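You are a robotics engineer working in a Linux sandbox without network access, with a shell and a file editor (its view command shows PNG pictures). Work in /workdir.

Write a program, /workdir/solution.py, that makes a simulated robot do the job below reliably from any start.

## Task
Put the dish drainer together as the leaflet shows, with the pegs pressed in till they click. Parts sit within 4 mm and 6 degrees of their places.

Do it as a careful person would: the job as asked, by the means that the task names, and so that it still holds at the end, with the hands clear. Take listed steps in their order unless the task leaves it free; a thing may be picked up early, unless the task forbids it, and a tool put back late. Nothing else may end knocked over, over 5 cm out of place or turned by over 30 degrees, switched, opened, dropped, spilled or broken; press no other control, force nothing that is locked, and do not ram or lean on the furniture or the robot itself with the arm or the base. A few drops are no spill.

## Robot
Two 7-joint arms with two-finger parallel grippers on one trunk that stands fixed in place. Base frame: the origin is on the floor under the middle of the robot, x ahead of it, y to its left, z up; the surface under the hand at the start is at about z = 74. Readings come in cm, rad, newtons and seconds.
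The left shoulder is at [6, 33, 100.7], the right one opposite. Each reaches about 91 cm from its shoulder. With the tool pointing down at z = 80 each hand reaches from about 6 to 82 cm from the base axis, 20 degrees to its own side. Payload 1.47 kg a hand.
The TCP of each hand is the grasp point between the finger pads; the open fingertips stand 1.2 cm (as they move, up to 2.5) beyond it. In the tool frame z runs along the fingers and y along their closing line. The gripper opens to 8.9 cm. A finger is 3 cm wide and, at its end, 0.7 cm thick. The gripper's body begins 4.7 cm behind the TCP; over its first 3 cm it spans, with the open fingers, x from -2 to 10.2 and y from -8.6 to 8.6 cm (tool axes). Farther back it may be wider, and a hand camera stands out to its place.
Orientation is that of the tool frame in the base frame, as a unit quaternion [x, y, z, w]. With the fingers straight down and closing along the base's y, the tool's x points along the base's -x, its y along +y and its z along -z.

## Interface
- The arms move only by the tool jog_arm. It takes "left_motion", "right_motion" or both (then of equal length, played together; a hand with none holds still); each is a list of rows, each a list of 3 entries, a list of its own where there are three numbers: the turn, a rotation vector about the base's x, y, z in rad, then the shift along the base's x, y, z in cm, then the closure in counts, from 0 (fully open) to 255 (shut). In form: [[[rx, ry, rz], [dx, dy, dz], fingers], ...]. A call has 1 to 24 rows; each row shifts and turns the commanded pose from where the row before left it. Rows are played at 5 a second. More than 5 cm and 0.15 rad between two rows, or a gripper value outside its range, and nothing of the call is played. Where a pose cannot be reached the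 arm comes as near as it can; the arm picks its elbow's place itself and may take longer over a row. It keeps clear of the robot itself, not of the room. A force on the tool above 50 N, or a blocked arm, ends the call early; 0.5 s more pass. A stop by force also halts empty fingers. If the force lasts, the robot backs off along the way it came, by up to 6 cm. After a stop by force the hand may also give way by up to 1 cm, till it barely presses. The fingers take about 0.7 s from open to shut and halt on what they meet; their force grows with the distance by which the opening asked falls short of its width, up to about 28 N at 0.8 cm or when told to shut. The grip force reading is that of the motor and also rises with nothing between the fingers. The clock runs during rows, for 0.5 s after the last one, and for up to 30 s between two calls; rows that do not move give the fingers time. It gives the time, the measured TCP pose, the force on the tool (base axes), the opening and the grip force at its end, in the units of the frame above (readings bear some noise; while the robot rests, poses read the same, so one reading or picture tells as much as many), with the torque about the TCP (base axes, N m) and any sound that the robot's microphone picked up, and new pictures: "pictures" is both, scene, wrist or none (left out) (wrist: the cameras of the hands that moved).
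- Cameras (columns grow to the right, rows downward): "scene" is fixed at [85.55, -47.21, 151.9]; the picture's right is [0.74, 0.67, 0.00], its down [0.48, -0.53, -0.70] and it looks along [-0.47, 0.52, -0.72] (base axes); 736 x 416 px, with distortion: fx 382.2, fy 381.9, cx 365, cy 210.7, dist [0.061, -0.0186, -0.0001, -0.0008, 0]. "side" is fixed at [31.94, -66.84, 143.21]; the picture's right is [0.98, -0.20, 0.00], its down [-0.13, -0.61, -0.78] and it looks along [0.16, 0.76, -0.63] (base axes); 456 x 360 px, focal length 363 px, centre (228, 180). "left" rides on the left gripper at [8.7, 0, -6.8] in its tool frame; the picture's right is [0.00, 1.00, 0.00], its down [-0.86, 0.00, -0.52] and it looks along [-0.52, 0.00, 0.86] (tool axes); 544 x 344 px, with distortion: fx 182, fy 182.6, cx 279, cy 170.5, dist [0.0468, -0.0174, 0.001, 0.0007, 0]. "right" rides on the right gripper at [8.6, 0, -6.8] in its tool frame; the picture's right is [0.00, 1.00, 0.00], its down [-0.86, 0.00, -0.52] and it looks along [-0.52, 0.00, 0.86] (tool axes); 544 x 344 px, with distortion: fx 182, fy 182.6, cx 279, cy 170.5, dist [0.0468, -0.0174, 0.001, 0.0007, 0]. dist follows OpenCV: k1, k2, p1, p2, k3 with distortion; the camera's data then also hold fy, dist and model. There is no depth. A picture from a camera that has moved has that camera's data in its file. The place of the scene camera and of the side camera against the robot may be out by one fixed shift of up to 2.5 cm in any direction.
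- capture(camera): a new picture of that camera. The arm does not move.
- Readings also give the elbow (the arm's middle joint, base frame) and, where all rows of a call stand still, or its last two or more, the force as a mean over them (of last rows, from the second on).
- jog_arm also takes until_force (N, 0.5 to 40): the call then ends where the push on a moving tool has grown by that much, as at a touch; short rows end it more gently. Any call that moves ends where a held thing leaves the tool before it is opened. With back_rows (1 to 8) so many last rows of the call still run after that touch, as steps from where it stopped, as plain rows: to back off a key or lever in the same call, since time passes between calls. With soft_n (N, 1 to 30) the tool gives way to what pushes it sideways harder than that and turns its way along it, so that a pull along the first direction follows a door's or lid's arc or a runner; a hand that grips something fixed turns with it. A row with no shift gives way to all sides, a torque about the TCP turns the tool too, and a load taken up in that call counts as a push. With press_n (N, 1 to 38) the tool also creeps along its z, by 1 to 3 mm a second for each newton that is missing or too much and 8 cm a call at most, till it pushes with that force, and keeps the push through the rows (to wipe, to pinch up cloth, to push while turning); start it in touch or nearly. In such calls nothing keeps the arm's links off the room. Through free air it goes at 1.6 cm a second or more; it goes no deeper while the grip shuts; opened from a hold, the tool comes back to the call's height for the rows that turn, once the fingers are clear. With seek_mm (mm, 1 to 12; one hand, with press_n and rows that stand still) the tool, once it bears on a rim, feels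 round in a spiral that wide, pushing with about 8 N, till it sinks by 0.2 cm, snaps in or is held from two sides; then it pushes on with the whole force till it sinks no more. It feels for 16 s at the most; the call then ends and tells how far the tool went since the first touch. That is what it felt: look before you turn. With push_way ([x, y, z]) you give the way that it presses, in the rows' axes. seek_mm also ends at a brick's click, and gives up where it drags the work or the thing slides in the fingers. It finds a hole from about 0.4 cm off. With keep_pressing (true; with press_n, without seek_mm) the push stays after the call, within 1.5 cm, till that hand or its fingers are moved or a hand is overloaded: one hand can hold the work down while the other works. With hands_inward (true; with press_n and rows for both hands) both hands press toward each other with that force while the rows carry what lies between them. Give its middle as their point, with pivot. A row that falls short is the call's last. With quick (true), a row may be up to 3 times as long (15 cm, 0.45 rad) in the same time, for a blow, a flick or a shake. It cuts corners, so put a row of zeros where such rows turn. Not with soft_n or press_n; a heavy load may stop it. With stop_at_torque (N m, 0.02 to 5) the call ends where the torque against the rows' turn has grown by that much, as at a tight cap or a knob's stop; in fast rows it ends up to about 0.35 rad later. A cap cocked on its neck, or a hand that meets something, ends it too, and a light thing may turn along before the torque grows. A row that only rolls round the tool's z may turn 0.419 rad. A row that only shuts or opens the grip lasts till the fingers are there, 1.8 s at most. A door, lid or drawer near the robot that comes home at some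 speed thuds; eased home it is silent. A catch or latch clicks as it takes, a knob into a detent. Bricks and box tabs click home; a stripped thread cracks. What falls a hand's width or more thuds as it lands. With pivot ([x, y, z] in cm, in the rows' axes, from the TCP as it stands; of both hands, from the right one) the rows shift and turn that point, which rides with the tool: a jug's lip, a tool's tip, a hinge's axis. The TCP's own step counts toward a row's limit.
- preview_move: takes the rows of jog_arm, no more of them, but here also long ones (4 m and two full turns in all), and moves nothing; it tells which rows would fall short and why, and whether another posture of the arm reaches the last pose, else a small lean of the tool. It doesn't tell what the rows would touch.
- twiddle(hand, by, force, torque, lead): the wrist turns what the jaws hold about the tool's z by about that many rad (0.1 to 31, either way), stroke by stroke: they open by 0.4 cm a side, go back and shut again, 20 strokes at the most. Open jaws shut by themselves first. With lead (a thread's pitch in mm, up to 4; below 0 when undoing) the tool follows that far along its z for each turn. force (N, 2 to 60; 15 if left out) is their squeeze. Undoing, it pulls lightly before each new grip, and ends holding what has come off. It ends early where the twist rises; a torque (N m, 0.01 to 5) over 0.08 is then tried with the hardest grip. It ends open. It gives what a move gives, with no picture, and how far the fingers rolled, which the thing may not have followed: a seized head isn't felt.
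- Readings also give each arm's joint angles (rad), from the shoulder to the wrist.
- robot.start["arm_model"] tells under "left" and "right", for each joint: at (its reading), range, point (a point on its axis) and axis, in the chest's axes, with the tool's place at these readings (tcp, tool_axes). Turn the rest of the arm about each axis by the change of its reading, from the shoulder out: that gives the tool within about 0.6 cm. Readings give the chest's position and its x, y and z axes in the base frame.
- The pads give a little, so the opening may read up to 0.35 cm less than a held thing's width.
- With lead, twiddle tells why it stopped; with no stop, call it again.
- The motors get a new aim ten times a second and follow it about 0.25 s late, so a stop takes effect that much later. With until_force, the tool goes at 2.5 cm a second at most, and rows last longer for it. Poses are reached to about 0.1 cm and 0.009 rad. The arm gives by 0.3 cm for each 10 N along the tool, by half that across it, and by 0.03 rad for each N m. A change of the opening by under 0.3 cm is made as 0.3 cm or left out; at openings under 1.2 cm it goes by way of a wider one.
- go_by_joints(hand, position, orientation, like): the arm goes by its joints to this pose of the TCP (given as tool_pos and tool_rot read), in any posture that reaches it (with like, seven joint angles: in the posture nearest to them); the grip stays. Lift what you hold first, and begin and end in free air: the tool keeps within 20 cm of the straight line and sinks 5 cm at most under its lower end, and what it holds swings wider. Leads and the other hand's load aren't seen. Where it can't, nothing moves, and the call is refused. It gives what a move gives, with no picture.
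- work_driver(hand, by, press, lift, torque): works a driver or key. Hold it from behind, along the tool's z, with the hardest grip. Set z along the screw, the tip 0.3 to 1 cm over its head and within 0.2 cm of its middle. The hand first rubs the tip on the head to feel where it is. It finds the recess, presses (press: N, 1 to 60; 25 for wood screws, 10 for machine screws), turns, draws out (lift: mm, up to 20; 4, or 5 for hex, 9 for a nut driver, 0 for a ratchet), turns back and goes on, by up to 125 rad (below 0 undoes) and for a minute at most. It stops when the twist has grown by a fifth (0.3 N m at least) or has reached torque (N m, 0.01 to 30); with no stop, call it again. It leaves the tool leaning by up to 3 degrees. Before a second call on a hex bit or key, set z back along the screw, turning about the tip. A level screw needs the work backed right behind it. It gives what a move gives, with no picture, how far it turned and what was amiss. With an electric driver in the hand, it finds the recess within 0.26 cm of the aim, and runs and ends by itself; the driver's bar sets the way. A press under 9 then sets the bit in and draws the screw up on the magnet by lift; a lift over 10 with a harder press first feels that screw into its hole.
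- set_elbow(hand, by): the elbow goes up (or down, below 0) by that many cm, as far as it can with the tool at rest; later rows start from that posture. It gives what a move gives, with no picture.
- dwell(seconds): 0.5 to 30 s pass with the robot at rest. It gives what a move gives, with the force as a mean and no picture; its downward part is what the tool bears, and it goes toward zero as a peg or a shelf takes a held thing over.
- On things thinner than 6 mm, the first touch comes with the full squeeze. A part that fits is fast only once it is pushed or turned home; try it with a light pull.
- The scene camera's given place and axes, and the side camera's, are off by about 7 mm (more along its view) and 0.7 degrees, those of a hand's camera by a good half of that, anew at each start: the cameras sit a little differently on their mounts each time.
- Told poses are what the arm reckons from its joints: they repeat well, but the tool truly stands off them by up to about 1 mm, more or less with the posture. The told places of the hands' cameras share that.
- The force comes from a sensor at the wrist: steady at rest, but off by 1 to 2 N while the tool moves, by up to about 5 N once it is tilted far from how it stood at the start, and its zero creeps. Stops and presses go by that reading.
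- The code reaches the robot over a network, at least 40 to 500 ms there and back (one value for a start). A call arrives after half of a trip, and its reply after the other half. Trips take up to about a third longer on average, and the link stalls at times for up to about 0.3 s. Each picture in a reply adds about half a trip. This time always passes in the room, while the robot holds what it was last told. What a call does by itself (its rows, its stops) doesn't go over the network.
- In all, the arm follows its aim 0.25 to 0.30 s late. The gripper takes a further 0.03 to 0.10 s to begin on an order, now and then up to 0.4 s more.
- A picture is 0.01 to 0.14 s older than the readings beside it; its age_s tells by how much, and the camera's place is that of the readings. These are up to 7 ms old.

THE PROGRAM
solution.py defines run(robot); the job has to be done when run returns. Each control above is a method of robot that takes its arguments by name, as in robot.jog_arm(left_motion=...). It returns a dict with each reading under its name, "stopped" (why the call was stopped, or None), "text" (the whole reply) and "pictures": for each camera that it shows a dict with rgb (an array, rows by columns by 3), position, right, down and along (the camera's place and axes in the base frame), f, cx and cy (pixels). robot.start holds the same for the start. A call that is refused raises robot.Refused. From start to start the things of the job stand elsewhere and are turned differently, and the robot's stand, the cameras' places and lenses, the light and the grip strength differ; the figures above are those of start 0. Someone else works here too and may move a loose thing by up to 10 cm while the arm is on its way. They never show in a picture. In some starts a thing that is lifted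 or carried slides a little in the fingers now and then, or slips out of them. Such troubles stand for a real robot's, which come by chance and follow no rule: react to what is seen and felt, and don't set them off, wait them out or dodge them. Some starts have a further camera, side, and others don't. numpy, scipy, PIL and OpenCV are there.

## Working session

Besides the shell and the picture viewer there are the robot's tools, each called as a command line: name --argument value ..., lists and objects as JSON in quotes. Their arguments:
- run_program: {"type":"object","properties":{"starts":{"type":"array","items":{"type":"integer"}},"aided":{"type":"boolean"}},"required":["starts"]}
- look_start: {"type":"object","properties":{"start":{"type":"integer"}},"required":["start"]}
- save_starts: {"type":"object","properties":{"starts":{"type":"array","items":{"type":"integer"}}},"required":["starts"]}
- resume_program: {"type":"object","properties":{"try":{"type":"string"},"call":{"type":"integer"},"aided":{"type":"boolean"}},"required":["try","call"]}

Start 0 reads:
time: 0.0
left_tool_pos: [37.15, 27.6, 107.86]
left_tool_rot: [-0.001, 1.0, -0.003, 0.001]
left_contact_force: [0.0, 0.0, 0.0]
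left_wrist_torque: [0.0, 0.0, 0.0]
left_opening: 8.87
left_gripper_force: 0.1
left_joint angles: [1.395, -0.915, -0.74, 2.182, -0.567, 1.695, -2.337]
left_elbow: [5.8, 54.08, 121.7]
right_tool_pos: [45.29, -9.52, 98.36]
right_tool_rot: [0.0, 1.0, 0.0, 0.0]
right_contact_force: [0.0, 0.0, 0.0]
right_wrist_torque: [0.0, 0.0, 0.0]
right_opening: 8.87
right_gripper_force: 0.1
right_joint angles: [0.513, -0.051, 0.026, 2.049, 0.002, 1.141, -2.606]
right_elbow: [9.21, -31.0, 130.2]
chest position: [-0.0, 0.01, 100.69]
chest axes: [[1.0, 0.0004, 0.0], [-0.0004, 1.0, 0.0], [0.0, 0.0, 1.0]]
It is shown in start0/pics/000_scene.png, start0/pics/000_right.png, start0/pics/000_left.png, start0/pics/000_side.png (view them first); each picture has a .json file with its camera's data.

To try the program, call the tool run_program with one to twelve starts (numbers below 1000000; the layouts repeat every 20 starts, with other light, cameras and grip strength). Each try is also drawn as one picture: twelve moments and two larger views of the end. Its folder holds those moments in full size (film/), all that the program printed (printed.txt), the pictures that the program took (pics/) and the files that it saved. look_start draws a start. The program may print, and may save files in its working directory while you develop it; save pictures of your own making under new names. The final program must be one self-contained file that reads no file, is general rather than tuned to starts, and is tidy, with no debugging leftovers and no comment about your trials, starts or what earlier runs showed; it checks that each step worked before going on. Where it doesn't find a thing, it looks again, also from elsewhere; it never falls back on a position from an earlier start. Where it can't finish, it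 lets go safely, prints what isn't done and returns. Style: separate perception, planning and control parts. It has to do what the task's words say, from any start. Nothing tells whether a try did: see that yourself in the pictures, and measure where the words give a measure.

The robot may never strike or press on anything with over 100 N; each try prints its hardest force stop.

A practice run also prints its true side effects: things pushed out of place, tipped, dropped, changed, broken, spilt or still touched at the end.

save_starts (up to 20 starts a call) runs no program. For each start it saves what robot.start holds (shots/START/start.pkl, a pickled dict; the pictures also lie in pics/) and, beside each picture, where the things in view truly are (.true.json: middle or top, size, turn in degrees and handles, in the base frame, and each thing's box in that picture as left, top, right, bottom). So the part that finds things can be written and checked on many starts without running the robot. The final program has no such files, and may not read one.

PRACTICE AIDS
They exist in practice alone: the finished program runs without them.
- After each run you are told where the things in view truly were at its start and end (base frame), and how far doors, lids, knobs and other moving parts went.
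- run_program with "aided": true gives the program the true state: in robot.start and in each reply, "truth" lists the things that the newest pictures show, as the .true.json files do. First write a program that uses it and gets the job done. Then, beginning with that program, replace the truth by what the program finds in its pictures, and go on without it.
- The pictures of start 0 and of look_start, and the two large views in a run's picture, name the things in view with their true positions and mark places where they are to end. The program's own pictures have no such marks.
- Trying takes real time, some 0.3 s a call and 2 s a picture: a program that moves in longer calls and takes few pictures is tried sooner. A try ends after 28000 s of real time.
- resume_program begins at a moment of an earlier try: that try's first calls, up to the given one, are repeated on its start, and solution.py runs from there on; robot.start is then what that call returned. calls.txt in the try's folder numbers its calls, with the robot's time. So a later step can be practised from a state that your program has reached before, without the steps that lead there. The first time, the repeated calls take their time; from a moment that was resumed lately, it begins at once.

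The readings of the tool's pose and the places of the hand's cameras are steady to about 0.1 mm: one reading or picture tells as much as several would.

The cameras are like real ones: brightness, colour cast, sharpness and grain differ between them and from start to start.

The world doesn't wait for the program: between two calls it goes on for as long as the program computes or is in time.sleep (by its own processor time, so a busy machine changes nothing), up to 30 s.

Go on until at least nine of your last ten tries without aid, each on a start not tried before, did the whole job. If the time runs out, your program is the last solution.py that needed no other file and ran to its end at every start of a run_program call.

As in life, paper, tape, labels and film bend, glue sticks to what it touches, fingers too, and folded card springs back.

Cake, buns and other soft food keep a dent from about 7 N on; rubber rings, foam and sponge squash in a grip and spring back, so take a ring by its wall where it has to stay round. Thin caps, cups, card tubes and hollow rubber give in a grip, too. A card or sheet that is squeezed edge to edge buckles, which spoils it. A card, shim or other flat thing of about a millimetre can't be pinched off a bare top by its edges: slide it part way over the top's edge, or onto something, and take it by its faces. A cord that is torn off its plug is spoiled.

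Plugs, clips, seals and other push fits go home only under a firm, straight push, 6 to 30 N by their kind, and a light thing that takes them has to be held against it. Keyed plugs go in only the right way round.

```bash
cd /workdir; ls -laR . | head -50; cat start0/pics/*.json; nproc; free -g; python3 -V
```

```text
.:
total 16
drwxr-xr-x  4 agent agent 4096 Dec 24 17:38 .
drwxr-xr-x 22 root  root  4096 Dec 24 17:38 ..
drwxr-xr-x  2 agent agent 4096 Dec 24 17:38 pics
drwxr-xr-x  3 agent agent 4096 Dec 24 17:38 start0

./pics:
total 8
drwxr-xr-x 2 agent agent 4096 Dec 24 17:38 .
drwxr-xr-x 4 agent agent 4096 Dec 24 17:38 ..

./start0:
total 12
drwxr-xr-x 3 agent agent 4096 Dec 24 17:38 .
drwxr-xr-x 4 agent agent 4096 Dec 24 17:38 ..
drwxr-xr-x 2 agent agent 4096 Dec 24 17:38 pics

./start0/pics:
total 1272
drwxr-xr-x 2 agent agent   4096 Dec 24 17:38 .
drwxr-xr-x 3 agent agent   4096 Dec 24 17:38 ..
-rw-r--r-- 1 agent agent    269 Jan  1  1970 000_left.json
-rw-r--r-- 1 agent agent 290040 Jan  1  1970 000_left.png
-rw-r--r-- 1 agent agent    271 Jan  1  1970 000_right.json
-rw-r--r-- 1 agent agent 267214 Jan  1  1970 000_right.png
-rw-r--r-- 1 agent agent    273 Jan  1  1970 000_scene.json
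-rw-r--r-- 1 agent agent 454672 Jan  1  1970 000_scene.png
-rw-r--r-- 1 agent agent    196 Jan  1  1970 000_side.json
-rw-r--r-- 1 agent agent 254454 Jan  1  1970 000_side.png
{"position": [28.41, 27.59, 114.6], "right": [0.001, 1.0, -0.0049], "down": [0.8549, 0.0017, 0.5187], "along": [0.5187, -0.0047, -0.8549], "f": 182.0, "cx": 279.0, "cy": 170.5, "fy": 182.6, "dist": [0.0468, -0.0174, 0.001, 0.0007, 0], "model": "radial", "age_s": 0.037}{"position": [36.61, -9.59, 105.09], "right": [0.0017, 1.0, 0.0003], "down": [0.8557, -0.0016, 0.5173], "along": [0.5173, -0.0006, -0.8557], "f": 182.0, "cx": 279.0, "cy": 170.5, "fy": 182.6, "dist": [0.0468, -0.0174, 0.001, 0.0007, 0], "model": "radial", "age_s": 0.021}{"position": [85.55, -47.21, 151.9], "right": [0.7409, 0.6716, 0.0], "down": [0.4809, -0.5305, -0.6981], "along": [-0.4689, 0.5172, -0.716], "f": 382.2, "cx": 365.0, "cy": 210.7, "fy": 381.9, "dist": [0.061, -0.0186, -0.0001, -0.0008, 0], "model": "radial", "age_s": 0.016}{"position": [31.94, -66.84, 143.21], "right": [0.9793, -0.2024, 0.0], "down": [-0.1269, -0.614, -0.7791], "along": [0.1577, 0.7629, -0.6269], "f": 362.6, "cx": 228.0, "cy": 180.0, "age_s": 0.022}2
               total        used        free      shared  buff/cache   available
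Mem:               3           0           3           0           0           3
Swap:              0           0           0
Python 3.13.15
```

View /workdir/start0/pics/000_scene.png

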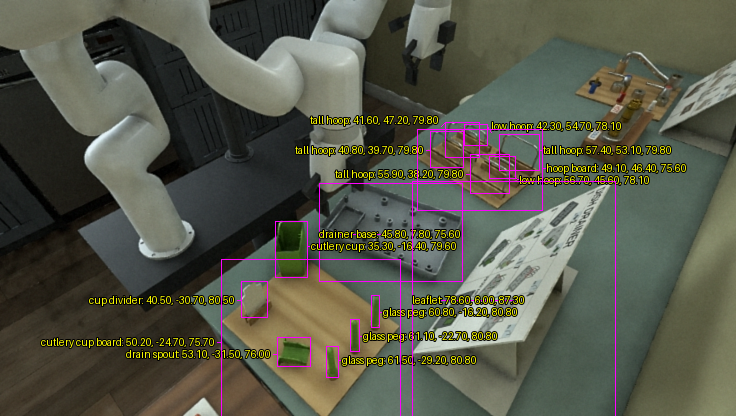

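View /workdir/start0/pics/000_right.png

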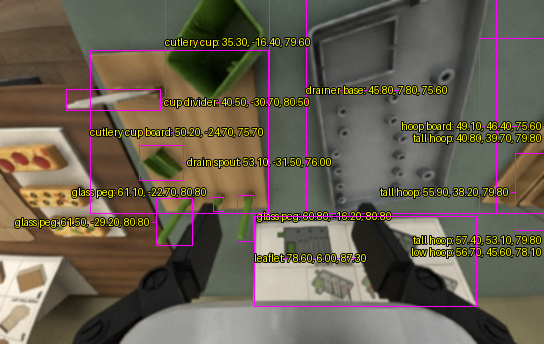

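View /workdir/start0/pics/000_left.png

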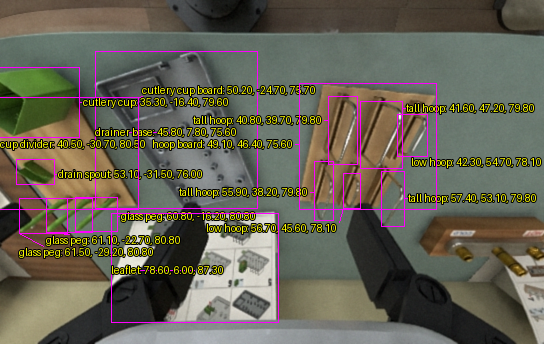

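View /workdir/start0/pics/000_side.png

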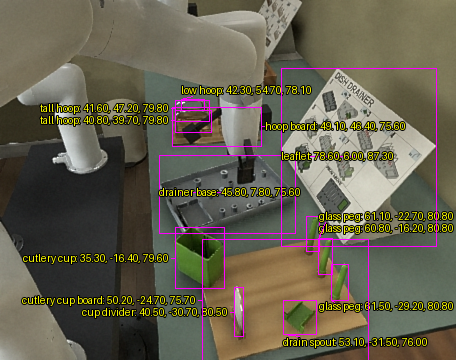

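save_starts --starts '[0,1,2,3,4,5,6,7,8,9]'

```text
shots/0: start.pkl, pics/000_scene.true.json, pics/000_right.true.json, pics/000_left.true.json, pics/000_side.true.json
shots/1: start.pkl, pics/000_scene.true.json, pics/000_right.true.json, pics/000_left.true.json, pics/000_side.true.json
shots/2: start.pkl, pics/000_scene.true.json, pics/000_right.true.json, pics/000_left.true.json, pics/000_side.true.json
shots/3: start.pkl, pics/000_scene.true.json, pics/000_right.true.json, pics/000_left.true.json, pics/000_side.true.json
shots/4: start.pkl, pics/000_scene.true.json, pics/000_right.true.json, pics/000_left.true.json, pics/000_side.true.json
shots/5: start.pkl, pics/000_scene.true.json, pics/000_right.true.json, pics/000_left.true.json, pics/000_side.true.json
shots/6: start.pkl, pics/000_scene.true.json, pics/000_right.true.json, pics/000_left.true.json, pics/000_side.true.json
shots/7: start.pkl, pics/000_scene.true.json, pics/000_right.true.json, pics/000_left.true.json, pics/000_side.true.json
shots/8: start.pkl, pics/000_scene.true.json, pics/000_right.true.json, pics/000_left.true.json, pics/000_side.true.json
shots/9: start.pkl, pics/000_scene.true.json, pics/000_right.true.json, pics/000_left.true.json, pics/000_side.true.json
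```

```bash
cd /workdir; ls -R shots/0; cat shots/0/pics/000_scene.true.json; echo; python3 -c "
import pickle
s=pickle.load(open('shots/0/start.pkl','rb'))
for k,v in s.items():
    if k=='pictures':
        for c,p in v.items(): print(c,{a:(b if a!='rgb' else b.shape) for a,b in p.items()})
    else: print(k,v)
"; pip list 2>/dev/null
```

```text
shots/0:
pics
start.pkl

shots/0/pics:
000_left.json
000_left.png
000_left.true.json
000_right.json
000_right.png
000_right.true.json
000_scene.json
000_scene.png
000_scene.true.json
000_side.json
000_side.png
000_side.true.json
{"time_s": 0.0, "things": [{"name": "drainer base", "centre": [45.8, 7.8, 75.6], "size": [32.0, 21.0, 3.2], "yaw": -165.0, "tilt": 0, "foot_top_z": [74.0, 77.2], "box": [319, 183, 462, 281]}, {"name": "tall hoop", "centre": [57.4, 53.1, 79.8], "size": [0.6, 11.7, 9.8], "yaw": -96.0, "tilt": 0, "foot_top_z": [74.9, 84.7], "box": [499, 134, 539, 170]}, {"name": "tall hoop", "centre": [55.9, 38.2, 79.8], "size": [0.6, 11.7, 9.8], "yaw": -96.0, "tilt": 0, "foot_top_z": [74.9, 84.7], "box": [470, 154, 509, 193]}, {"name": "tall hoop", "centre": [41.6, 47.2, 79.8], "size": [0.6, 11.7, 9.8], "yaw": -96.0, "tilt": 0, "foot_top_z": [74.9, 84.7], "box": [445, 122, 479, 157]}, {"name": "tall hoop", "centre": [40.8, 39.7, 79.8], "size": [0.6, 11.7, 9.8], "yaw": -96.0, "tilt": 0, "foot_top_z": [74.9, 84.7], "box": [430, 131, 463, 167]}, {"name": "low hoop", "centre": [56.7, 45.6, 78.1], "size": [0.6, 8.3, 6.4], "yaw": -96.0, "tilt": 0, "foot_top_z": [74.9, 81.3], "box": [489, 156, 515, 178]}, {"name": "low hoop", "centre": [42.3, 54.7, 78.1], "size": [0.6, 8.3, 6.4], "yaw": -96.0, "tilt": 0, "foot_top_z": [74.9, 81.3], "box": [464, 124, 487, 145]}, {"name": "cutlery cup", "centre": [35.3, -16.4, 79.6], "size": [5.6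, 9.0, 9.5], "yaw": 44.0, "tilt": 0, "foot_top_z": [74.9, 84.4], "box": [275, 221, 307, 277]}, {"name": "cup divider", "centre": [40.5, -30.7, 80.5], "size": [4.8, 0.3, 11.2], "yaw": -87.0, "tilt": 0, "foot_top_z": [74.9, 86.1], "box": [241, 281, 267, 317]}, {"name": "drain spout", "centre": [53.1, -31.5, 76.0], "size": [5.4, 4.8, 2.2], "yaw": 34.0, "tilt": 0, "foot_top_z": [74.9, 77.1], "box": [277, 337, 310, 366]}, {"name": "glass peg", "centre": [60.8, -16.2, 80.8], "size": [1.9, 1.9, 11.4], "yaw": 93.0, "tilt": 0, "foot_top_z": [75.1, 86.4], "box": [371, 295, 379, 327]}, {"name": "glass peg", "centre": [61.1, -22.7, 80.8], "size": [1.9, 1.9, 11.4], "yaw": 93.0, "tilt": 0, "foot_top_z": [75.1, 86.4], "box": [350, 319, 359, 351]}, {"name": "glass peg", "centre": [61.5, -29.2, 80.8], "size": [1.9, 1.9, 11.4], "yaw": 93.0, "tilt": 0, "foot_top_z": [75.1, 86.4], "box": [326, 346, 338, 377]}, {"name": "cutlery cup board", "centre": [50.2, -24.7, 75.7], "size": [23.0, 30.0, 3.4], "yaw": -87.0, "tilt": 0, "foot_top_z": [74.0, 77.4], "box": [221, 259, 400, 421]}, {"name": "leaflet", "centre": [78.6, 6.0, 87.3], "size": [42.0, 19.3, 26.5], "yaw": -87.0, "tilt": 0, "foot_top_z": [74.0, 100.5], "box": [412, 181, 615, 425]}, {"name": "hoop board", "centre": [49.1, 46.4, 75.6], "size": [23.0, 30.0, 3.3], "yaw": -96.0, "tilt": 0, "foot_top_z": [74.0, 77.3], "box": [417, 129, 542, 210]}]}
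stopped None
text time: 0.0
left_tool_pos: [37.15, 27.6, 107.86]
left_tool_rot: [-0.001, 1.0, -0.003, 0.001]
left_contact_force: [0.0, 0.0, 0.0]
left_wrist_torque: [0.0, 0.0, 0.0]
left_opening: 8.87
left_gripper_force: 0.1
left_joint angles: [1.395, -0.915, -0.74, 2.182, -0.567, 1.695, -2.337]
left_elbow: [5.8, 54.08, 121.7]
right_tool_pos: [45.29, -9.52, 98.36]
right_tool_rot: [0.0, 1.0, 0.0, 0.0]
right_contact_force: [0.0, 0.0, 0.0]
right_wrist_torque: [0.0, 0.0, 0.0]
right_opening: 8.87
right_gripper_force: 0.1
right_joint angles: [0.513, -0.051, 0.026, 2.049, 0.002, 1.141, -2.606]
right_elbow: [9.21, -31.0, 130.2]
chest position: [-0.0, 0.01, 100.69]
chest axes: [[1.0, 0.0004, 0.0], [-0.0004, 1.0, 0.0], [0.0, 0.0, 1.0]]
time 0.0
left_tool_pos [37.15, 27.6, 107.86]
left_tool_rot [-0.001, 1.0, -0.003, 0.001]
left_contact_force [0.0, 0.0, 0.0]
left_wrist_torque [0.0, 0.0, 0.0]
left_opening 8.87
left_gripper_force 0.1
left_joint angles [1.395, -0.915, -0.74, 2.182, -0.567, 1.695, -2.337]
left_elbow [5.8, 54.08, 121.7]
right_tool_pos [45.29, -9.52, 98.36]
right_tool_rot [0.0, 1.0, 0.0, 0.0]
right_contact_force [0.0, 0.0, 0.0]
right_wrist_torque [0.0, 0.0, 0.0]
right_opening 8.87
right_gripper_force 0.1
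right_joint angles [0.513, -0.051, 0.026, 2.049, 0.002, 1.141, -2.606]
right_elbow [9.21, -31.0, 130.2]
chest position [-0.0, 0.01, 100.69]
chest axes [[1.0, 0.0004, 0.0], [-0.0004, 1.0, 0.0], [0.0, 0.0, 1.0]]
scene {'position': array([ 85.55, -47.21, 151.9 ]), 'right': array([0.7409, 0.6716, 0.    ]), 'down': array([ 0.4809, -0.5305, -0.6981]), 'along': array([-0.4689,  0.5172, -0.716 ]), 'f': 382.2, 'cx': 365.0, 'cy': 210.7, 'fy': 381.9, 'dist': array([ 0.061 , -0.0186, -0.0001, -0.0008,  0.    ]), 'model': 'radial', 'age_s': 0.016, 'rgb': (416, 736, 3)}
right {'position': array([ 36.61,  -9.59, 105.09]), 'right': array([1.7e-03, 1.0e+00, 3.0e-04]), 'down': array([ 0.8557, -0.0016,  0.5173]), 'along': array([ 5.173e-01, -6.000e-04, -8.557e-01]), 'f': 182.0, 'cx': 279.0, 'cy': 170.5, 'fy': 182.6, 'dist': array([ 0.0468, -0.0174,  0.001 ,  0.0007,  0.    ]), 'model': 'radial', 'age_s': 0.021, 'rgb': (344, 544, 3)}
left {'position': array([ 28.41,  27.59, 114.6 ]), 'right': array([ 0.001 ,  1.    , -0.0049]), 'down': array([0.8549, 0.0017, 0.5187]), 'along': array([ 0.5187, -0.0047, -0.8549]), 'f': 182.0, 'cx': 279.0, 'cy': 170.5, 'fy': 182.6, 'dist': array([ 0.0468, -0.0174,  0.001 ,  0.0007,  0.    ]), 'model': 'radial', 'age_s': 0.037, 'rgb': (344, 544, 3)}
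side {'position': array([ 31.94, -66.84, 143.21]), 'right': array([ 0.9793, -0.2024,  0.    ]), 'down': array([-0.1269, -0.614 , -0.7791]), 'along': array([ 0.1577,  0.7629, -0.6269]), 'f': 362.6, 'cx': 228.0, 'cy': 180.0, 'age_s': 0.022, 'rgb': (360, 456, 3)}
arm_model {'left': {'at': [1.39469, -0.91438, -0.74037, 2.18253, -0.56706, 1.69489, -2.33647], 'range': [[-3.05433, 3.05433], [-2.02458, 2.05949], [-3.05433, 3.05433], [-0.05236, 3.15905], [-3.05433, 3.05433], [-1.65806, 3.10669], [-3.05433, 3.05433]], 'point': [[6.0, 33.0, 0.0], [6.0, 33.0, 0.0], [1.93, 55.85, 17.88], [5.84, 54.14, 20.95], [31.83, 33.18, 31.82], [31.83, 33.18, 31.82], [37.11, 27.66, 22.15]], 'axis': [[0.0, 0.0, -1.0], [0.9845, 0.1752, 0.0], [0.1388, -0.78, -0.6103], [0.6547, 0.5346, -0.5344], [-0.688, 0.7143, -0.1283], [0.7204, 0.6936, -0.002], [-0.0018, 0.0047, 1.0]], 'slides': [False, False, False, False, False, False, False], 'tcp': [37.14, 27.59, 7.17], 'tool_axes': [[-1.0, -0.0008, -0.0018], [-0.0008, 1.0, -0.0047], [0.0018, -0.0047, -1.0]]}, 'right': {'at': [0.51243, -0.05027, 0.02548, 2.04989, 0.00175, 1.14162, -2.6049], 'range': [[-3.05433, 3.05433], [-2.02458, 2.05949], [-3.05433, 3.05433], [-0.05236, 3.15905], [-3.05433, 3.05433], [-1.65806, 3.10669], [-3.05433, 3.05433]], 'point': [[6.0, -33.0, 0.0], [6.0, -33.0, 0.0], [4.72, -33.72, 29.26], [9.22, -31.03, 29.53], [38.75, -13.44, 22.33], [38.75, -13.44, 22.33], [45.28, -9.54, 12.64]], 'axis': [[0.0, 0.0, 1.0], [-0.4902, 0.8716, 0.0], [-0.0437, -0.0246, 0.9987], [-0.5122, 0.8588, -0.0013], [0.7813, 0.4654, -0.4158], [-0.5116, 0.8592, 0.0004], [0.0002, 0.0005, -1.0]], 'slides': [False, False, False, False, False, False, False], 'tcp': [45.28, -9.54, -2.34], 'tool_axes': [[-1.0, -0.0004, -0.0001], [-0.0004, 1.0, 0.0005], [0.0002, 0.0005, -1.0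]]}}
```

```bash
cd /workdir; cat > tr.py <<'E'
import json,sys,glob
for s in sys.argv[1:]:
    th={}
    for f in sorted(glob.glob(f'shots/{s}/pics/*.true.json')):
        for t in json.load(open(f))['things']:
            th[(t['name'],tuple(t.get('centre',[])))]=t
    print('---',s)
    for k in sorted(th):
        t=th[k]; print({a:b for a,b in t.items() if a!='box'})
E
python3 tr.py 1 2 3 | cut -c1-200; python3 -c "
from PIL import Image
for c,n in (('scene',2),('side',3)):
    ims=[Image.open(f'shots/{s}/pics/000_{c}.png') for s in range(10)]
    W=max(i.width for i in ims);H=max(i.height for i in ims)
    o=Image.new('RGB',(W*n,H*((10+n-1)//n)))
    for k,i in enumerate(ims): o.paste(i,((k%n)*W,(k//n)*H))
    o.save(f'/tmp/{c}.png'); print([i.size for i in ims])
"
```

```text
--- 1
{'name': 'cup divider', 'centre': [51.4, -40.0, 80.5], 'size': [4.8, 0.3, 11.2], 'yaw': -92.0, 'tilt': 0, 'foot_top_z': [74.9, 86.1]}
{'name': 'cutlery cup', 'centre': [44.9, -23.6, 79.4], 'size': [5.6, 9.0, 9.5], 'yaw': 158.0, 'tilt': 17, 'foot_top_z': [74.0, 84.7]}
{'name': 'cutlery cup board', 'centre': [61.6, -34.8, 75.7], 'size': [23.0, 30.0, 3.4], 'yaw': -92.0, 'tilt': 0, 'foot_top_z': [74.0, 77.4]}
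{'name': 'drain spout', 'centre': [60.5, -44.4, 76.0], 'size': [5.4, 4.8, 2.2], 'yaw': -148.0, 'tilt': 0, 'foot_top_z': [74.9, 77.1]}
{'name': 'drainer base', 'centre': [60.3, 1.8, 75.6], 'size': [32.0, 21.0, 3.2], 'yaw': -15.0, 'tilt': 0, 'foot_top_z': [74.0, 77.2]}
{'name': 'glass peg', 'centre': [72.4, -40.2, 80.8], 'size': [1.9, 1.9, 11.4], 'yaw': 88.0, 'tilt': 0, 'foot_top_z': [75.1, 86.4]}
{'name': 'glass peg', 'centre': [72.6, -33.7, 80.8], 'size': [1.9, 1.9, 11.4], 'yaw': 88.0, 'tilt': 0, 'foot_top_z': [75.1, 86.4]}
{'name': 'glass peg', 'centre': [72.9, -27.2, 80.8], 'size': [1.9, 1.9, 11.4], 'yaw': 88.0, 'tilt': 0, 'foot_top_z': [75.1, 86.4]}
{'name': 'low hoop', 'centre': [56.8, 42.1, 78.1], 'size': [0.6, 8.3, 6.4], 'yaw': -90.0, 'tilt': 0, 'foot_top_z': [74.9, 81.3]}
{'name': 'low hoop', 'centre': [72.0, 34.6, 78.1], 'size': [0.6, 8.3, 6.4], 'yaw': -90.0, 'tilt': 0, 'foot_top_z': [74.9, 81.3]}
{'name': 'tall hoop', 'centre': [56.8, 27.1, 79.8], 'size': [0.6, 11.7, 9.8], 'yaw': -90.0, 'tilt': 0, 'foot_top_z': [74.9, 84.7]}
{'name': 'tall hoop', 'centre': [56.8, 34.6, 79.8], 'size': [0.6, 11.7, 9.8], 'yaw': -90.0, 'tilt': 0, 'foot_top_z': [74.9, 84.7]}
{'name': 'tall hoop', 'centre': [72.0, 27.1, 79.8], 'size': [0.6, 11.7, 9.8], 'yaw': -90.0, 'tilt': 0, 'foot_top_z': [74.9, 84.7]}
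{'name': 'tall hoop', 'centre': [72.0, 42.1, 79.8], 'size': [0.6, 11.7, 9.8], 'yaw': -90.0, 'tilt': 0, 'foot_top_z': [74.9, 84.7]}
--- 2
{'name': 'cup divider', 'centre': [35.1, -49.5, 80.5], 'size': [4.8, 0.3, 11.2], 'yaw': -88.0, 'tilt': 0, 'foot_top_z': [74.9, 86.1]}
{'name': 'cutlery cup', 'centre': [32.3, -42.2, 79.6], 'size': [5.6, 9.0, 9.5], 'yaw': 100.0, 'tilt': 0, 'foot_top_z': [74.9, 84.4]}
{'name': 'cutlery cup board', 'centre': [44.8, -43.6, 75.7], 'size': [23.0, 30.0, 3.4], 'yaw': -88.0, 'tilt': 0, 'foot_top_z': [74.0, 77.4]}
{'name': 'drain spout', 'centre': [49.6, -32.8, 76.0], 'size': [5.4, 4.8, 2.2], 'yaw': -67.0, 'tilt': 0, 'foot_top_z': [74.9, 77.1]}
{'name': 'drainer base', 'centre': [46.2, -8.8, 75.6], 'size': [32.0, 21.0, 3.2], 'yaw': -104.0, 'tilt': 0, 'foot_top_z': [74.0, 77.2]}
{'name': 'glass peg', 'centre': [55.5, -35.1, 80.8], 'size': [1.9, 1.9, 11.4], 'yaw': 92.0, 'tilt': 0, 'foot_top_z': [75.1, 86.4]}
{'name': 'glass peg', 'centre': [55.8, -41.6, 80.8], 'size': [1.9, 1.9, 11.4], 'yaw': 92.0, 'tilt': 0, 'foot_top_z': [75.1, 86.4]}
{'name': 'glass peg', 'centre': [56.1, -48.1, 80.8], 'size': [1.9, 1.9, 11.4], 'yaw': 92.0, 'tilt': 0, 'foot_top_z': [75.1, 86.4]}
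{'name': 'hoop board', 'centre': [50.8, 27.4, 75.6], 'size': [23.0, 30.0, 3.3], 'yaw': -87.0, 'tilt': 0, 'foot_top_z': [74.0, 77.3]}
{'name': 'leaflet', 'centre': [77.2, -16.6, 87.3], 'size': [42.0, 19.3, 26.5], 'yaw': -97.0, 'tilt': 0, 'foot_top_z': [74.0, 100.5]}
{'name': 'low hoop', 'centre': [42.8, 34.5, 78.1], 'size': [0.6, 8.3, 6.4], 'yaw': -87.0, 'tilt': 0, 'foot_top_z': [74.9, 81.3]}
{'name': 'low hoop', 'centre': [58.4, 27.8, 78.1], 'size': [0.6, 8.3, 6.4], 'yaw': -87.0, 'tilt': 0, 'foot_top_z': [74.9, 81.3]}
{'name': 'tall hoop', 'centre': [43.2, 27.1, 79.8], 'size': [0.6, 11.7, 9.8], 'yaw': -87.0, 'tilt': 0, 'foot_top_z': [74.9, 84.7]}
{'name': 'tall hoop', 'centre': [43.6, 19.6, 79.8], 'size': [0.6, 11.7, 9.8], 'yaw': -87.0, 'tilt': 0, 'foot_top_z': [74.9, 84.7]}
{'name': 'tall hoop', 'centre': [58.0, 35.3, 79.8], 'size': [0.6, 11.7, 9.8], 'yaw': -87.0, 'tilt': 0, 'foot_top_z': [74.9, 84.7]}
{'name': 'tall hoop', 'centre': [58.7, 20.3, 79.8], 'size': [0.6, 11.7, 9.8], 'yaw': -87.0, 'tilt': 0, 'foot_top_z': [74.9, 84.7]}
--- 3
{'name': 'cup divider', 'centre': [40.8, -46.5, 80.5], 'size': [4.8, 0.3, 11.2], 'yaw': -93.0, 'tilt': 0, 'foot_top_z': [74.9, 86.1]}
{'name': 'cutlery cup', 'centre': [38.1, -32.6, 79.6], 'size': [5.6, 9.0, 9.5], 'yaw': -156.0, 'tilt': 0, 'foot_top_z': [74.9, 84.4]}
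{'name': 'drain spout', 'centre': [53.6, -49.1, 76.0], 'size': [5.4, 4.8, 2.2], 'yaw': -119.0, 'tilt': 0, 'foot_top_z': [74.9, 77.1]}
{'name': 'drainer base', 'centre': [48.8, -8.8, 75.6], 'size': [32.0, 21.0, 3.2], 'yaw': 88.0, 'tilt': 0, 'foot_top_z': [74.0, 77.2]}
{'name': 'glass peg', 'centre': [61.8, -47.1, 80.8], 'size': [1.9, 1.9, 11.4], 'yaw': 87.0, 'tilt': 0, 'foot_top_z': [75.1, 86.4]}
{'name': 'glass peg', 'centre': [62.1, -40.6, 80.8], 'size': [1.9, 1.9, 11.4], 'yaw': 87.0, 'tilt': 0, 'foot_top_z': [75.1, 86.4]}
{'name': 'glass peg', 'centre': [62.4, -34.1, 80.8], 'size': [1.9, 1.9, 11.4], 'yaw': 87.0, 'tilt': 0, 'foot_top_z': [75.1, 86.4]}
{'name': 'hoop board', 'centre': [51.9, 25.5, 75.6], 'size': [23.0, 30.0, 3.3], 'yaw': -94.0, 'tilt': 0, 'foot_top_z': [74.0, 77.3]}
{'name': 'leaflet', 'centre': [80.8, -8.3, 87.3], 'size': [42.0, 19.3, 26.5], 'yaw': -88.0, 'tilt': 0, 'foot_top_z': [74.0, 100.5]}
{'name': 'low hoop', 'centre': [44.8, 33.4, 78.1], 'size': [0.6, 8.3, 6.4], 'yaw': -94.0, 'tilt': 0, 'foot_top_z': [74.9, 81.3]}
{'name': 'low hoop', 'centre': [59.5, 25.0, 78.1], 'size': [0.6, 8.3, 6.4], 'yaw': -94.0, 'tilt': 0, 'foot_top_z': [74.9, 81.3]}
{'name': 'pepperoni pizza slice', 'centre': [56.5, -75.0, 76.0], 'size': [11.2, 4.6, 2.1], 'yaw': -87.0, 'tilt': 0, 'foot_top_z': [75.0, 77.1]}
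{'name': 'tall hoop', 'centre': [43.8, 18.5, 79.8], 'size': [0.6, 11.7, 9.8], 'yaw': -94.0, 'tilt': 0, 'foot_top_z': [74.9, 84.7]}
{'name': 'tall hoop', 'centre': [44.3, 25.9, 79.8], 'size': [0.6, 11.7, 9.8], 'yaw': -94.0, 'tilt': 0, 'foot_top_z': [74.9, 84.7]}
{'name': 'tall hoop', 'centre': [59.0, 17.5, 79.8], 'size': [0.6, 11.7, 9.8], 'yaw': -94.0, 'tilt': 0, 'foot_top_z': [74.9, 84.7]}
{'name': 'tall hoop', 'centre': [59.9, 32.5, 79.8], 'size': [0.6, 11.7, 9.8], 'yaw': -94.0, 'tilt': 0, 'foot_top_z': [74.9, 84.7]}
[(736, 416), (736, 416), (736, 416), (736, 416), (736, 416), (736, 416), (736, 416), (736, 416), (736, 416), (736, 416)]
[(456, 360), (456, 360), (456, 360), (456, 360), (456, 360), (456, 360), (456, 360), (456, 360), (456, 360), (456, 360)]
```

View /tmp/scene.png

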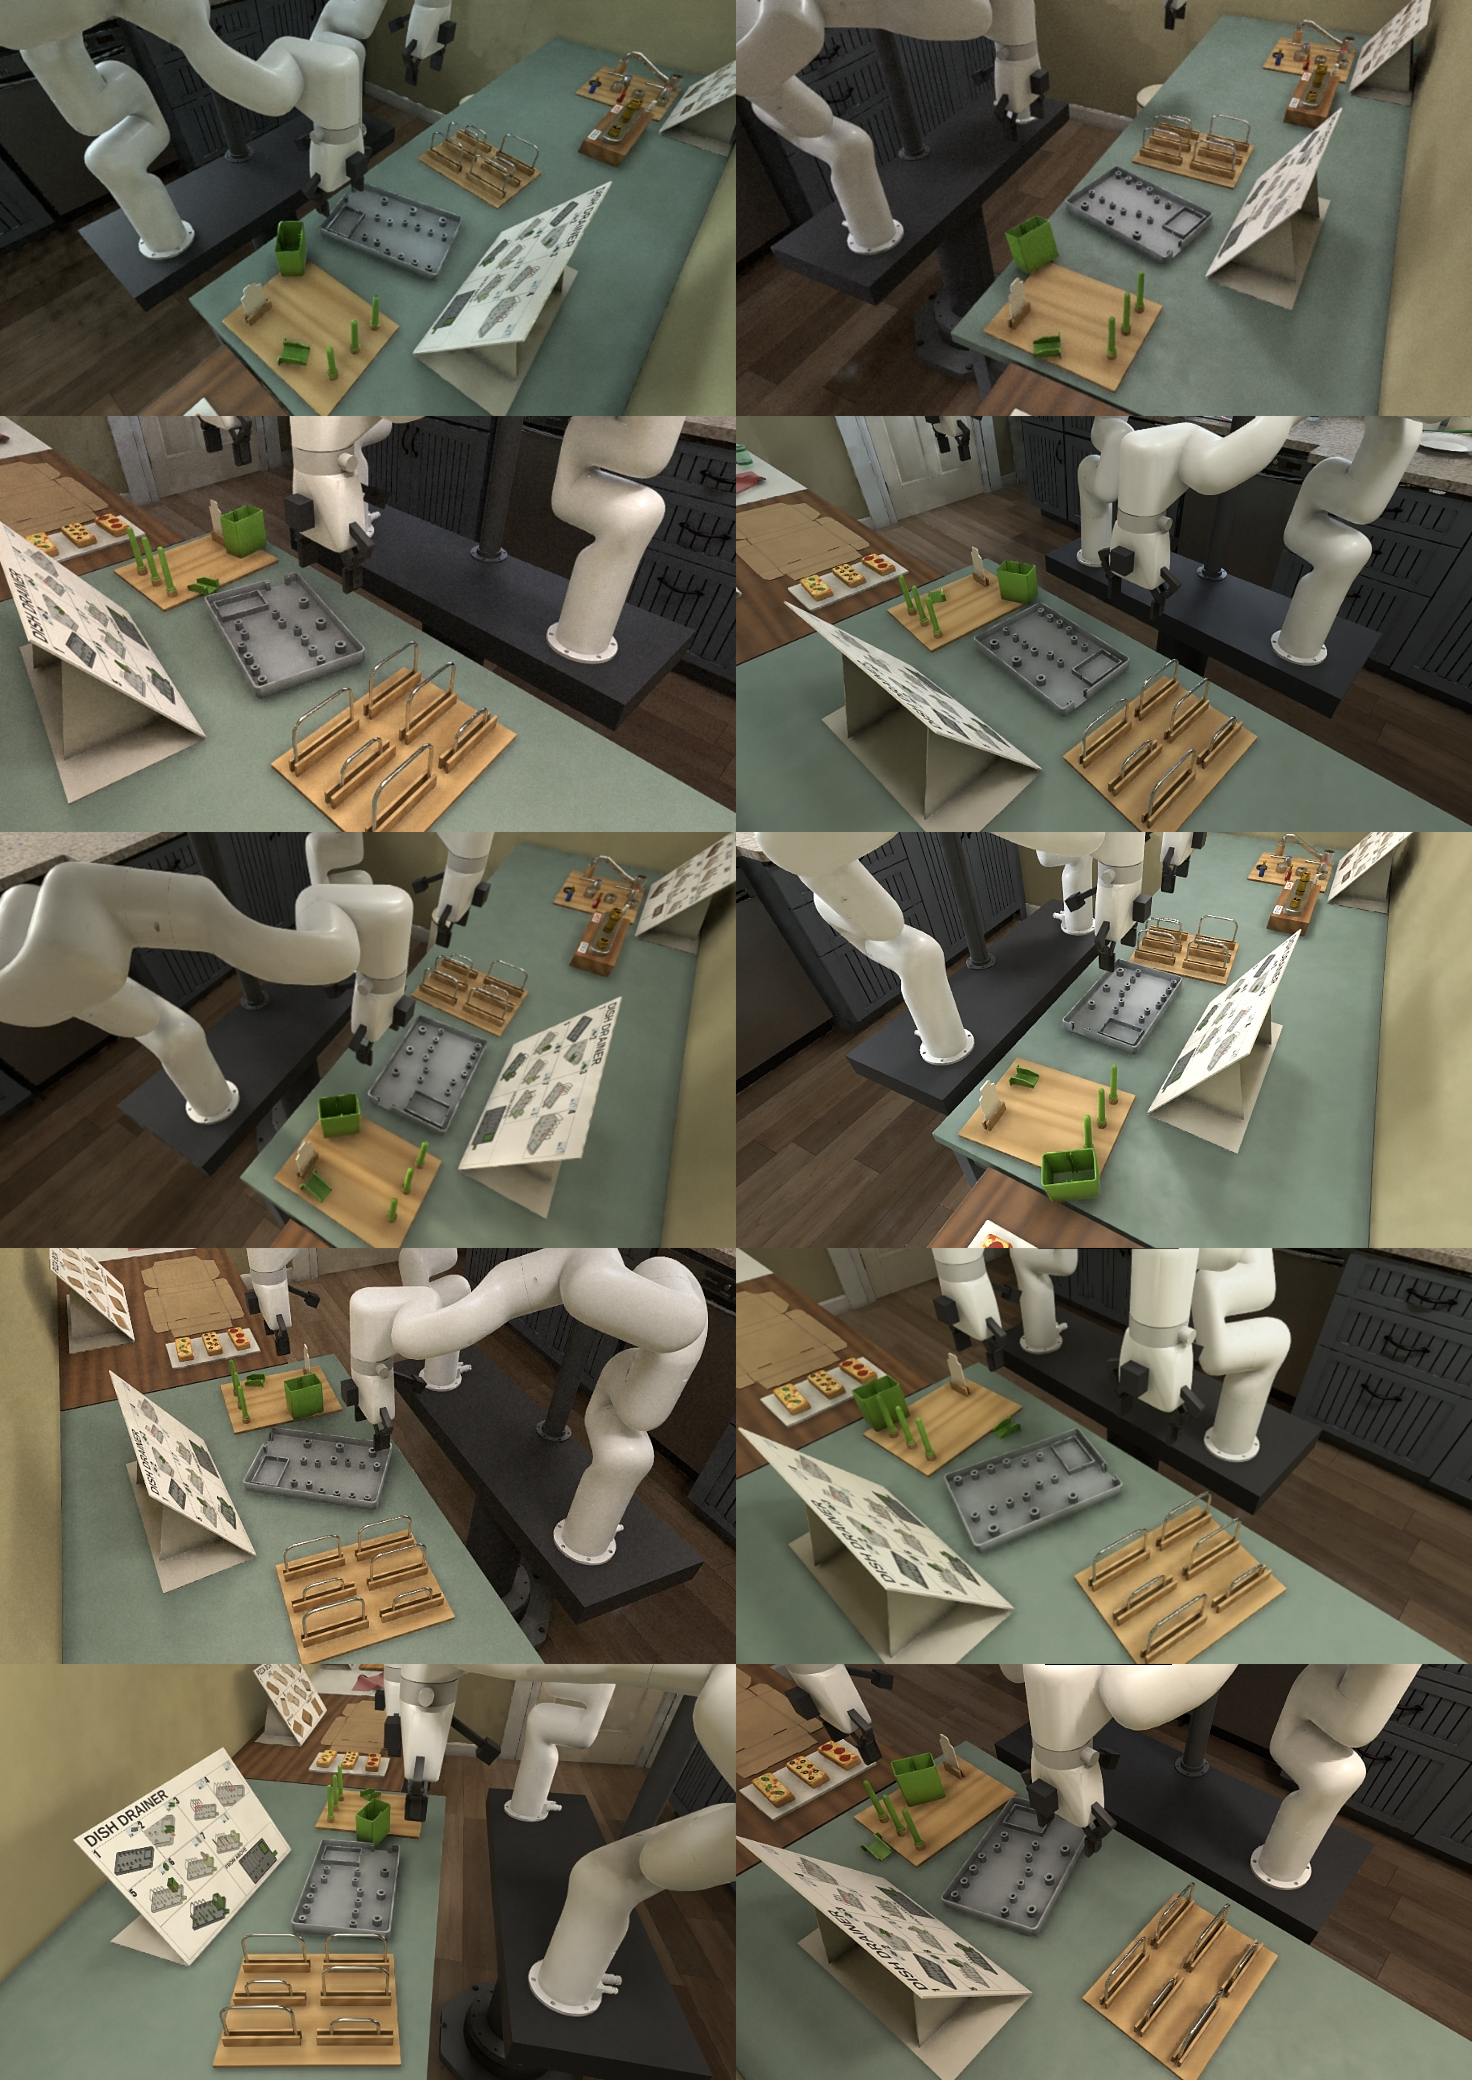

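```bash
cd /workdir; mkdir -p dev; cat > dev/lib0.py <<'E'
import numpy as np, pickle, math
from scipy.spatial.transform import Rotation as Rot
DOWN=np.array([[-1.,0,0],[0,1,0],[0,0,-1]])
def rz(a): return Rot.from_euler('z',a,degrees=True).as_matrix()
def ry(a): return Rot.from_euler('y',a,degrees=True).as_matrix()
def rx(a): return Rot.from_euler('x',a,degrees=True).as_matrix()
class R:
    def __init__(s,robot):
        s.r=robot; s.last=robot.start; s.grip={'left':0,'right':0}; s.shots=[]
    def pose(s,h):
        return np.array(s.last[h+'_tool_pos'],float),Rot.from_quat(s.last[h+'_tool_rot']).as_matrix()
    def move(s,h,p,M=None,step=4.0,pic=None,tag=None,**kw):
        p0,M0=s.pose(h)
        if M is None: M=M0
        d=np.array(p,float)-p0; w=Rot.from_matrix(M@M0.T).as_rotvec()
        n=max(1,math.ceil(np.linalg.norm(d)/step),math.ceil(np.linalg.norm(w)/0.14))
        rows=[[list(w/n),list(d/n),s.grip[h]]]*n
        while rows:
            a={h+'_motion':rows[:24]}; rows=rows[24:]
            s.last=s.r.jog_arm(**a,**kw)
            if s.last['stopped']: print('STOP',s.last['stopped']); break
        p1,M1=s.pose(h)
        print('move',h,np.round(p,2),'err',np.round(p1-p,2),round(np.linalg.norm(Rot.from_matrix(M@M1.T).as_rotvec()),3),'t',s.last['time'])
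        if pic: s.shot(h,pic)
    def shot(s,cam,tag):
        r=s.r.capture(camera=cam)
        s.shots.append((tag,cam,r))
        pickle.dump(s.shots,open('shots.pkl','wb'))
        return r
    def cam_to(s,h,c,M,**kw):
        s.move(h,np.array(c)-M@np.array([8.65,0,-6.8]),M,**kw)
def thing(r,name):
    return [t for t in r['truth'] if t['name']==name]
E
cat dev/lib0.py > solution.py; cat >> solution.py <<'E'
def run(robot):
    b=R(robot)
    print(robot.start['truth'])
    tr=robot.start['truth']
    if isinstance(tr,dict): tr=tr['things']
    L=[t for t in tr if t['name']=='leaflet'][0]
    yaw=L['yaw']+90
    Z=rz(yaw); c=np.array(L['centre'])
    n=Z@np.array([-0.81,0,0.59]); u=Z@np.array([0.59,0,0.81]); l=Z@np.array([0,1.,0])
    M=Z@ry(-23)@DOWN
    b.move('left',[30,40,108])
    b.cam_to('right',c+n*26,M,pic='leaf')
    for du in (6,-2):
        for dl in ((-14,-5,5,14) if du>0 else (14,5,-5,-14)):
            b.cam_to('right',c+n*16.5+u*du+l*dl,M,pic=f'leaf_{du}_{dl}')
    B=[t for t in tr if t['name']=='drainer base'][0]
    M=ry(31)@DOWN
    b.move('right',[50,0,100])
    b.cam_to('right',np.array(B['centre'])+[0,0,26],M,pic='base')
    b.cam_to('right',np.array(B['centre'])+[-7,0,18],M,pic='base2')
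    b.cam_to('right',np.array(B['centre'])+[7,0,18],M,pic='base3')
    b.move('right',[45,0,100],DOWN)
    b.cam_to('right',[48,-24,104],M,pic='board')
    b.cam_to('right',[52,-31,92],M,pic='spout')
    b.move('right',[45,-25,100],DOWN)
    b.cam_to('left',[48,46,104],M,pic='hoops')
E
```

```text
(no output)
```

run_program --starts '[0]' --aided true

```text
start 0: the program ran to its end; ended at 34 s after 34 calls; force stops 0; side effects: none; picture: runs/002_start0/film.png
truly, at the start (base frame, cm): drainer base middle [45.8, 7.8, 75.6], turned -165.0 degrees; tall hoop middle [57.4, 53.1, 79.8], turned -96.0 degrees; tall hoop middle [55.9, 38.2, 79.8], turned -96.0 degrees; tall hoop middle [41.6, 47.2, 79.8], turned -96.0 degrees; tall hoop middle [40.8, 39.7, 79.8], turned -96.0 degrees; low hoop middle [56.7, 45.6, 78.1], turned -96.0 degrees; low hoop middle [42.3, 54.7, 78.1], turned -96.0 degrees; cutlery cup middle [35.3, -16.4, 79.6], turned 44.0 degrees; cup divider middle [40.5, -30.7, 80.5], turned -87.0 degrees; drain spout middle [53.1, -31.5, 76.0], turned 34.0 degrees; glass peg middle [60.8, -16.2, 80.8], turned 93.0 degrees; glass peg middle [61.1, -22.7, 80.8], turned 93.0 degrees; glass peg middle [61.5, -29.2, 80.8], turned 93.0 degrees; cutlery cup board middle [50.2, -24.7, 75.7], turned -87.0 degrees; leaflet middle [78.6, 6.0, 87.3], turned -87.0 degrees; hoop board middle [49.1, 46.4, 75.6], turned -96.0 degrees
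truly, at the end (base frame, cm): drainer base middle [45.8, 7.8, 75.6], turned -165.0 degrees; tall hoop middle [57.4, 53.1, 79.8], turned -96.0 degrees; tall hoop middle [55.9, 38.2, 79.8], turned -96.0 degrees; tall hoop middle [41.6, 47.2, 79.8], turned -96.0 degrees; tall hoop middle [40.8, 39.7, 79.8], turned -96.0 degrees; low hoop middle [56.7, 45.6, 78.1], turned -96.0 degrees; low hoop middle [42.3, 54.7, 78.1], turned -96.0 degrees; cutlery cup middle [35.3, -16.4, 79.6], turned 44.0 degrees; cup divider middle [40.5, -30.7, 80.5], turned -87.0 degrees; drain spout middle [53.1, -31.5, 76.0], turned 34.0 degrees; glass peg middle [60.8, -16.2, 80.8], turned 93.0 degrees; glass peg middle [61.1, -22.7, 80.8], turned 93.0 degrees; glass peg middle [61.5, -29.2, 80.8], turned 93.0 degrees; hoop board middle [49.1, 46.4, 75.6], turned -96.0 degrees; cutlery cup board middle [50.2, -24.7, 75.7], turned -87.0 degrees; pepperoni pizza slice middle [51.5, -55.0, 76.0], turned -87.0 degrees
_z': [74.9, 81.3]}, {'name': 'cutlery cup', 'centre': [35.3, -16.4, 79.6], 'size': [5.6, 9.0, 9.5], 'yaw': 44.0, 'tilt': 0, 'foot_top_z': [74.9, 84.4]}, {'name': 'cup divider', 'centre': [40.5, -30.7, 80.5], 'size': [4.8, 0.3, 11.2], 'yaw': -87.0, 'tilt': 0, 'foot_top_z': [74.9, 86.1]}, {'name': 'drain spout', 'centre': [53.1, -31.5, 76.0], 'size': [5.4, 4.8, 2.2], 'yaw': 34.0, 'tilt': 0, 'foot_top_z': [74.9, 77.1]}, {'name': 'glass peg', 'centre': [60.8, -16.2, 80.8], 'size': [1.9, 1.9, 11.4], 'yaw': 93.0, 'tilt': 0, 'foot_top_z': [75.1, 86.4]}, {'name': 'glass peg', 'centre': [61.1, -22.7, 80.8], 'size': [1.9, 1.9, 11.4], 'yaw': 93.0, 'tilt': 0, 'foot_top_z': [75.1, 86.4]}, {'name': 'glass peg', 'centre': [61.5, -29.2, 80.8], 'size': [1.9, 1.9, 11.4], 'yaw': 93.0, 'tilt': 0, 'foot_top_z':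 [75.1, 86.4]}, {'name': 'cutlery cup board', 'centre': [50.2, -24.7, 75.7], 'size': [23.0, 30.0, 3.4], 'yaw': -87.0, 'tilt': 0, 'foot_top_z': [74.0, 77.4]}, {'name': 'leaflet', 'centre': [78.6, 6.0, 87.3], 'size': [42.0, 19.3, 26.5], 'yaw': -87.0, 'tilt': 0, 'foot_top_z': [74.0, 100.5]}, {'name': 'hoop board', 'centre': [49.1, 46.4, 75.6], 'size': [23.0, 30.0, 3.3], 'yaw': -96.0, 'tilt': 0, 'foot_top_z': [74.0, 77.3]}]
move left [ 30  40 108] err [ 0.05 -0.05  0.05] 0.003 t 2.2
move right [68.17  5.45 99.76] err [-0.02  0.04 -0.02] 0.006 t 4.3
move right [80.13 -7.94 99.02] err [ 0.   -0.11  0.05] 0.006 t 6.3
move right [79.65  1.05 99.02] err [ 0.34 -7.53 -0.06] 0.006 t 7.4
move right [79.13 11.03 99.02] err [  0.78 -17.18  -0.02] 0.006 t 8.4
move right [78.66 20.02 99.02] err [  1.09 -25.79  -0.03] 0.006 t 9.3
move right [73.95 19.78 92.54] err [  5.15 -23.77   5.88] 0.006 t 10.3
move right [74.42 10.79 92.54] err [ 2.57 -8.96  3.5 ] 0.009 t 11.7
move right [74.94  0.8  92.54] err [ 0.03 -0.04 -0.08] 0.006 t 13.1
move right [75.41 -8.19 92.54] err [-0.03  0.12  0.14] 0.005 t 15.3
move right [ 50   0 100] err [ 0.04 -0.07 -0.07] 0.003 t 18.3
move right [49.71  7.8  91.32] err [ 0.01 -0.07 -0.07] 0.003 t 20.6
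move right [42.71  7.8  83.32] err [-0.07  0.01  0.06] 0.003 t 22.1
move right [56.71  7.8  83.32] err [-4.72 -0.16 -0.01] 0.005 t 23.6
move right [ 45   0 100] err [-0.12 -0.03  0.06] 0.007 t 25.9
move right [ 51.91 -24.    93.72] err [-0.04  0.13 -0.01] 0.003 t 28.0
move right [ 55.91 -31.    81.72] err [ 0.03 -0.08 -0.12] 0.004 t 29.7
move right [ 45 -25 100] err [ 0.   -0.02  0.09] 0.006 t 31.9
move left [51.91 46.   93.72] err [ 0.02 -0.07 -0.07] 0.005 t 34.0
```

```bash
cd /workdir; ls runs/002_start0 runs/002_start0/pics | head -70; cat runs/002_start0/calls.txt | cut -c1-200 | head -20; python3 -c "
import pickle,cv2
sh=pickle.load(open('runs/002_start0/shots.pkl','rb'))
print(sh[0][2].keys()); print(sh[0][2]['text'])
for t,c,r in sh:
    p=r['pictures'][c]
    cv2.imwrite(f'/tmp/{t}.png',cv2.resize(p['rgb'][...,::-1],None,fx=2.6,fy=2.6,interpolation=cv2.INTER_CUBIC))
    print(t)
"
```

```text
runs/002_start0:
calls.txt
film
film.png
pics
printed.txt
shots.pkl
solution.py

runs/002_start0/pics:
000_left.json
000_left.png
000_right.json
000_right.png
000_scene.json
000_scene.png
000_side.json
000_side.png
003_right.json
003_right.png
006_right.json
006_right.png
008_right.json
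008_right.png
010_right.json
010_right.png
012_right.json
012_right.png
014_right.json
014_right.png
017_right.json
017_right.png
019_right.json
019_right.png
021_right.json
021_right.png
025_right.json
025_right.png
027_right.json
027_right.png
030_right.json
030_right.png
033_right.json
033_right.png
036_right.json
036_right.png
039_left.json
039_left.png
1 2.2 s jog_arm
2 4.3 s jog_arm
3 4.4 s capture
4 6.3 s jog_arm
5 6.4 s capture
6 7.4 s jog_arm
7 7.5 s capture
8 8.4 s jog_arm
9 8.4 s capture
10 9.3 s jog_arm
11 9.4 s capture
12 10.3 s jog_arm
13 10.4 s capture
14 11.7 s jog_arm
15 11.8 s capture
16 13.1 s jog_arm
17 13.2 s capture
18 15.3 s jog_arm
19 15.4 s capture
20 18.3 s jog_arm
dict_keys(['stopped', 'text', 'taken', 'truth', 'pictures'])
taken
leaf
leaf_6_-14
leaf_6_-5
leaf_6_5
leaf_6_14
leaf_-2_14
leaf_-2_5
leaf_-2_-5
leaf_-2_-14
base
base2
base3
board
spout
hoops
```

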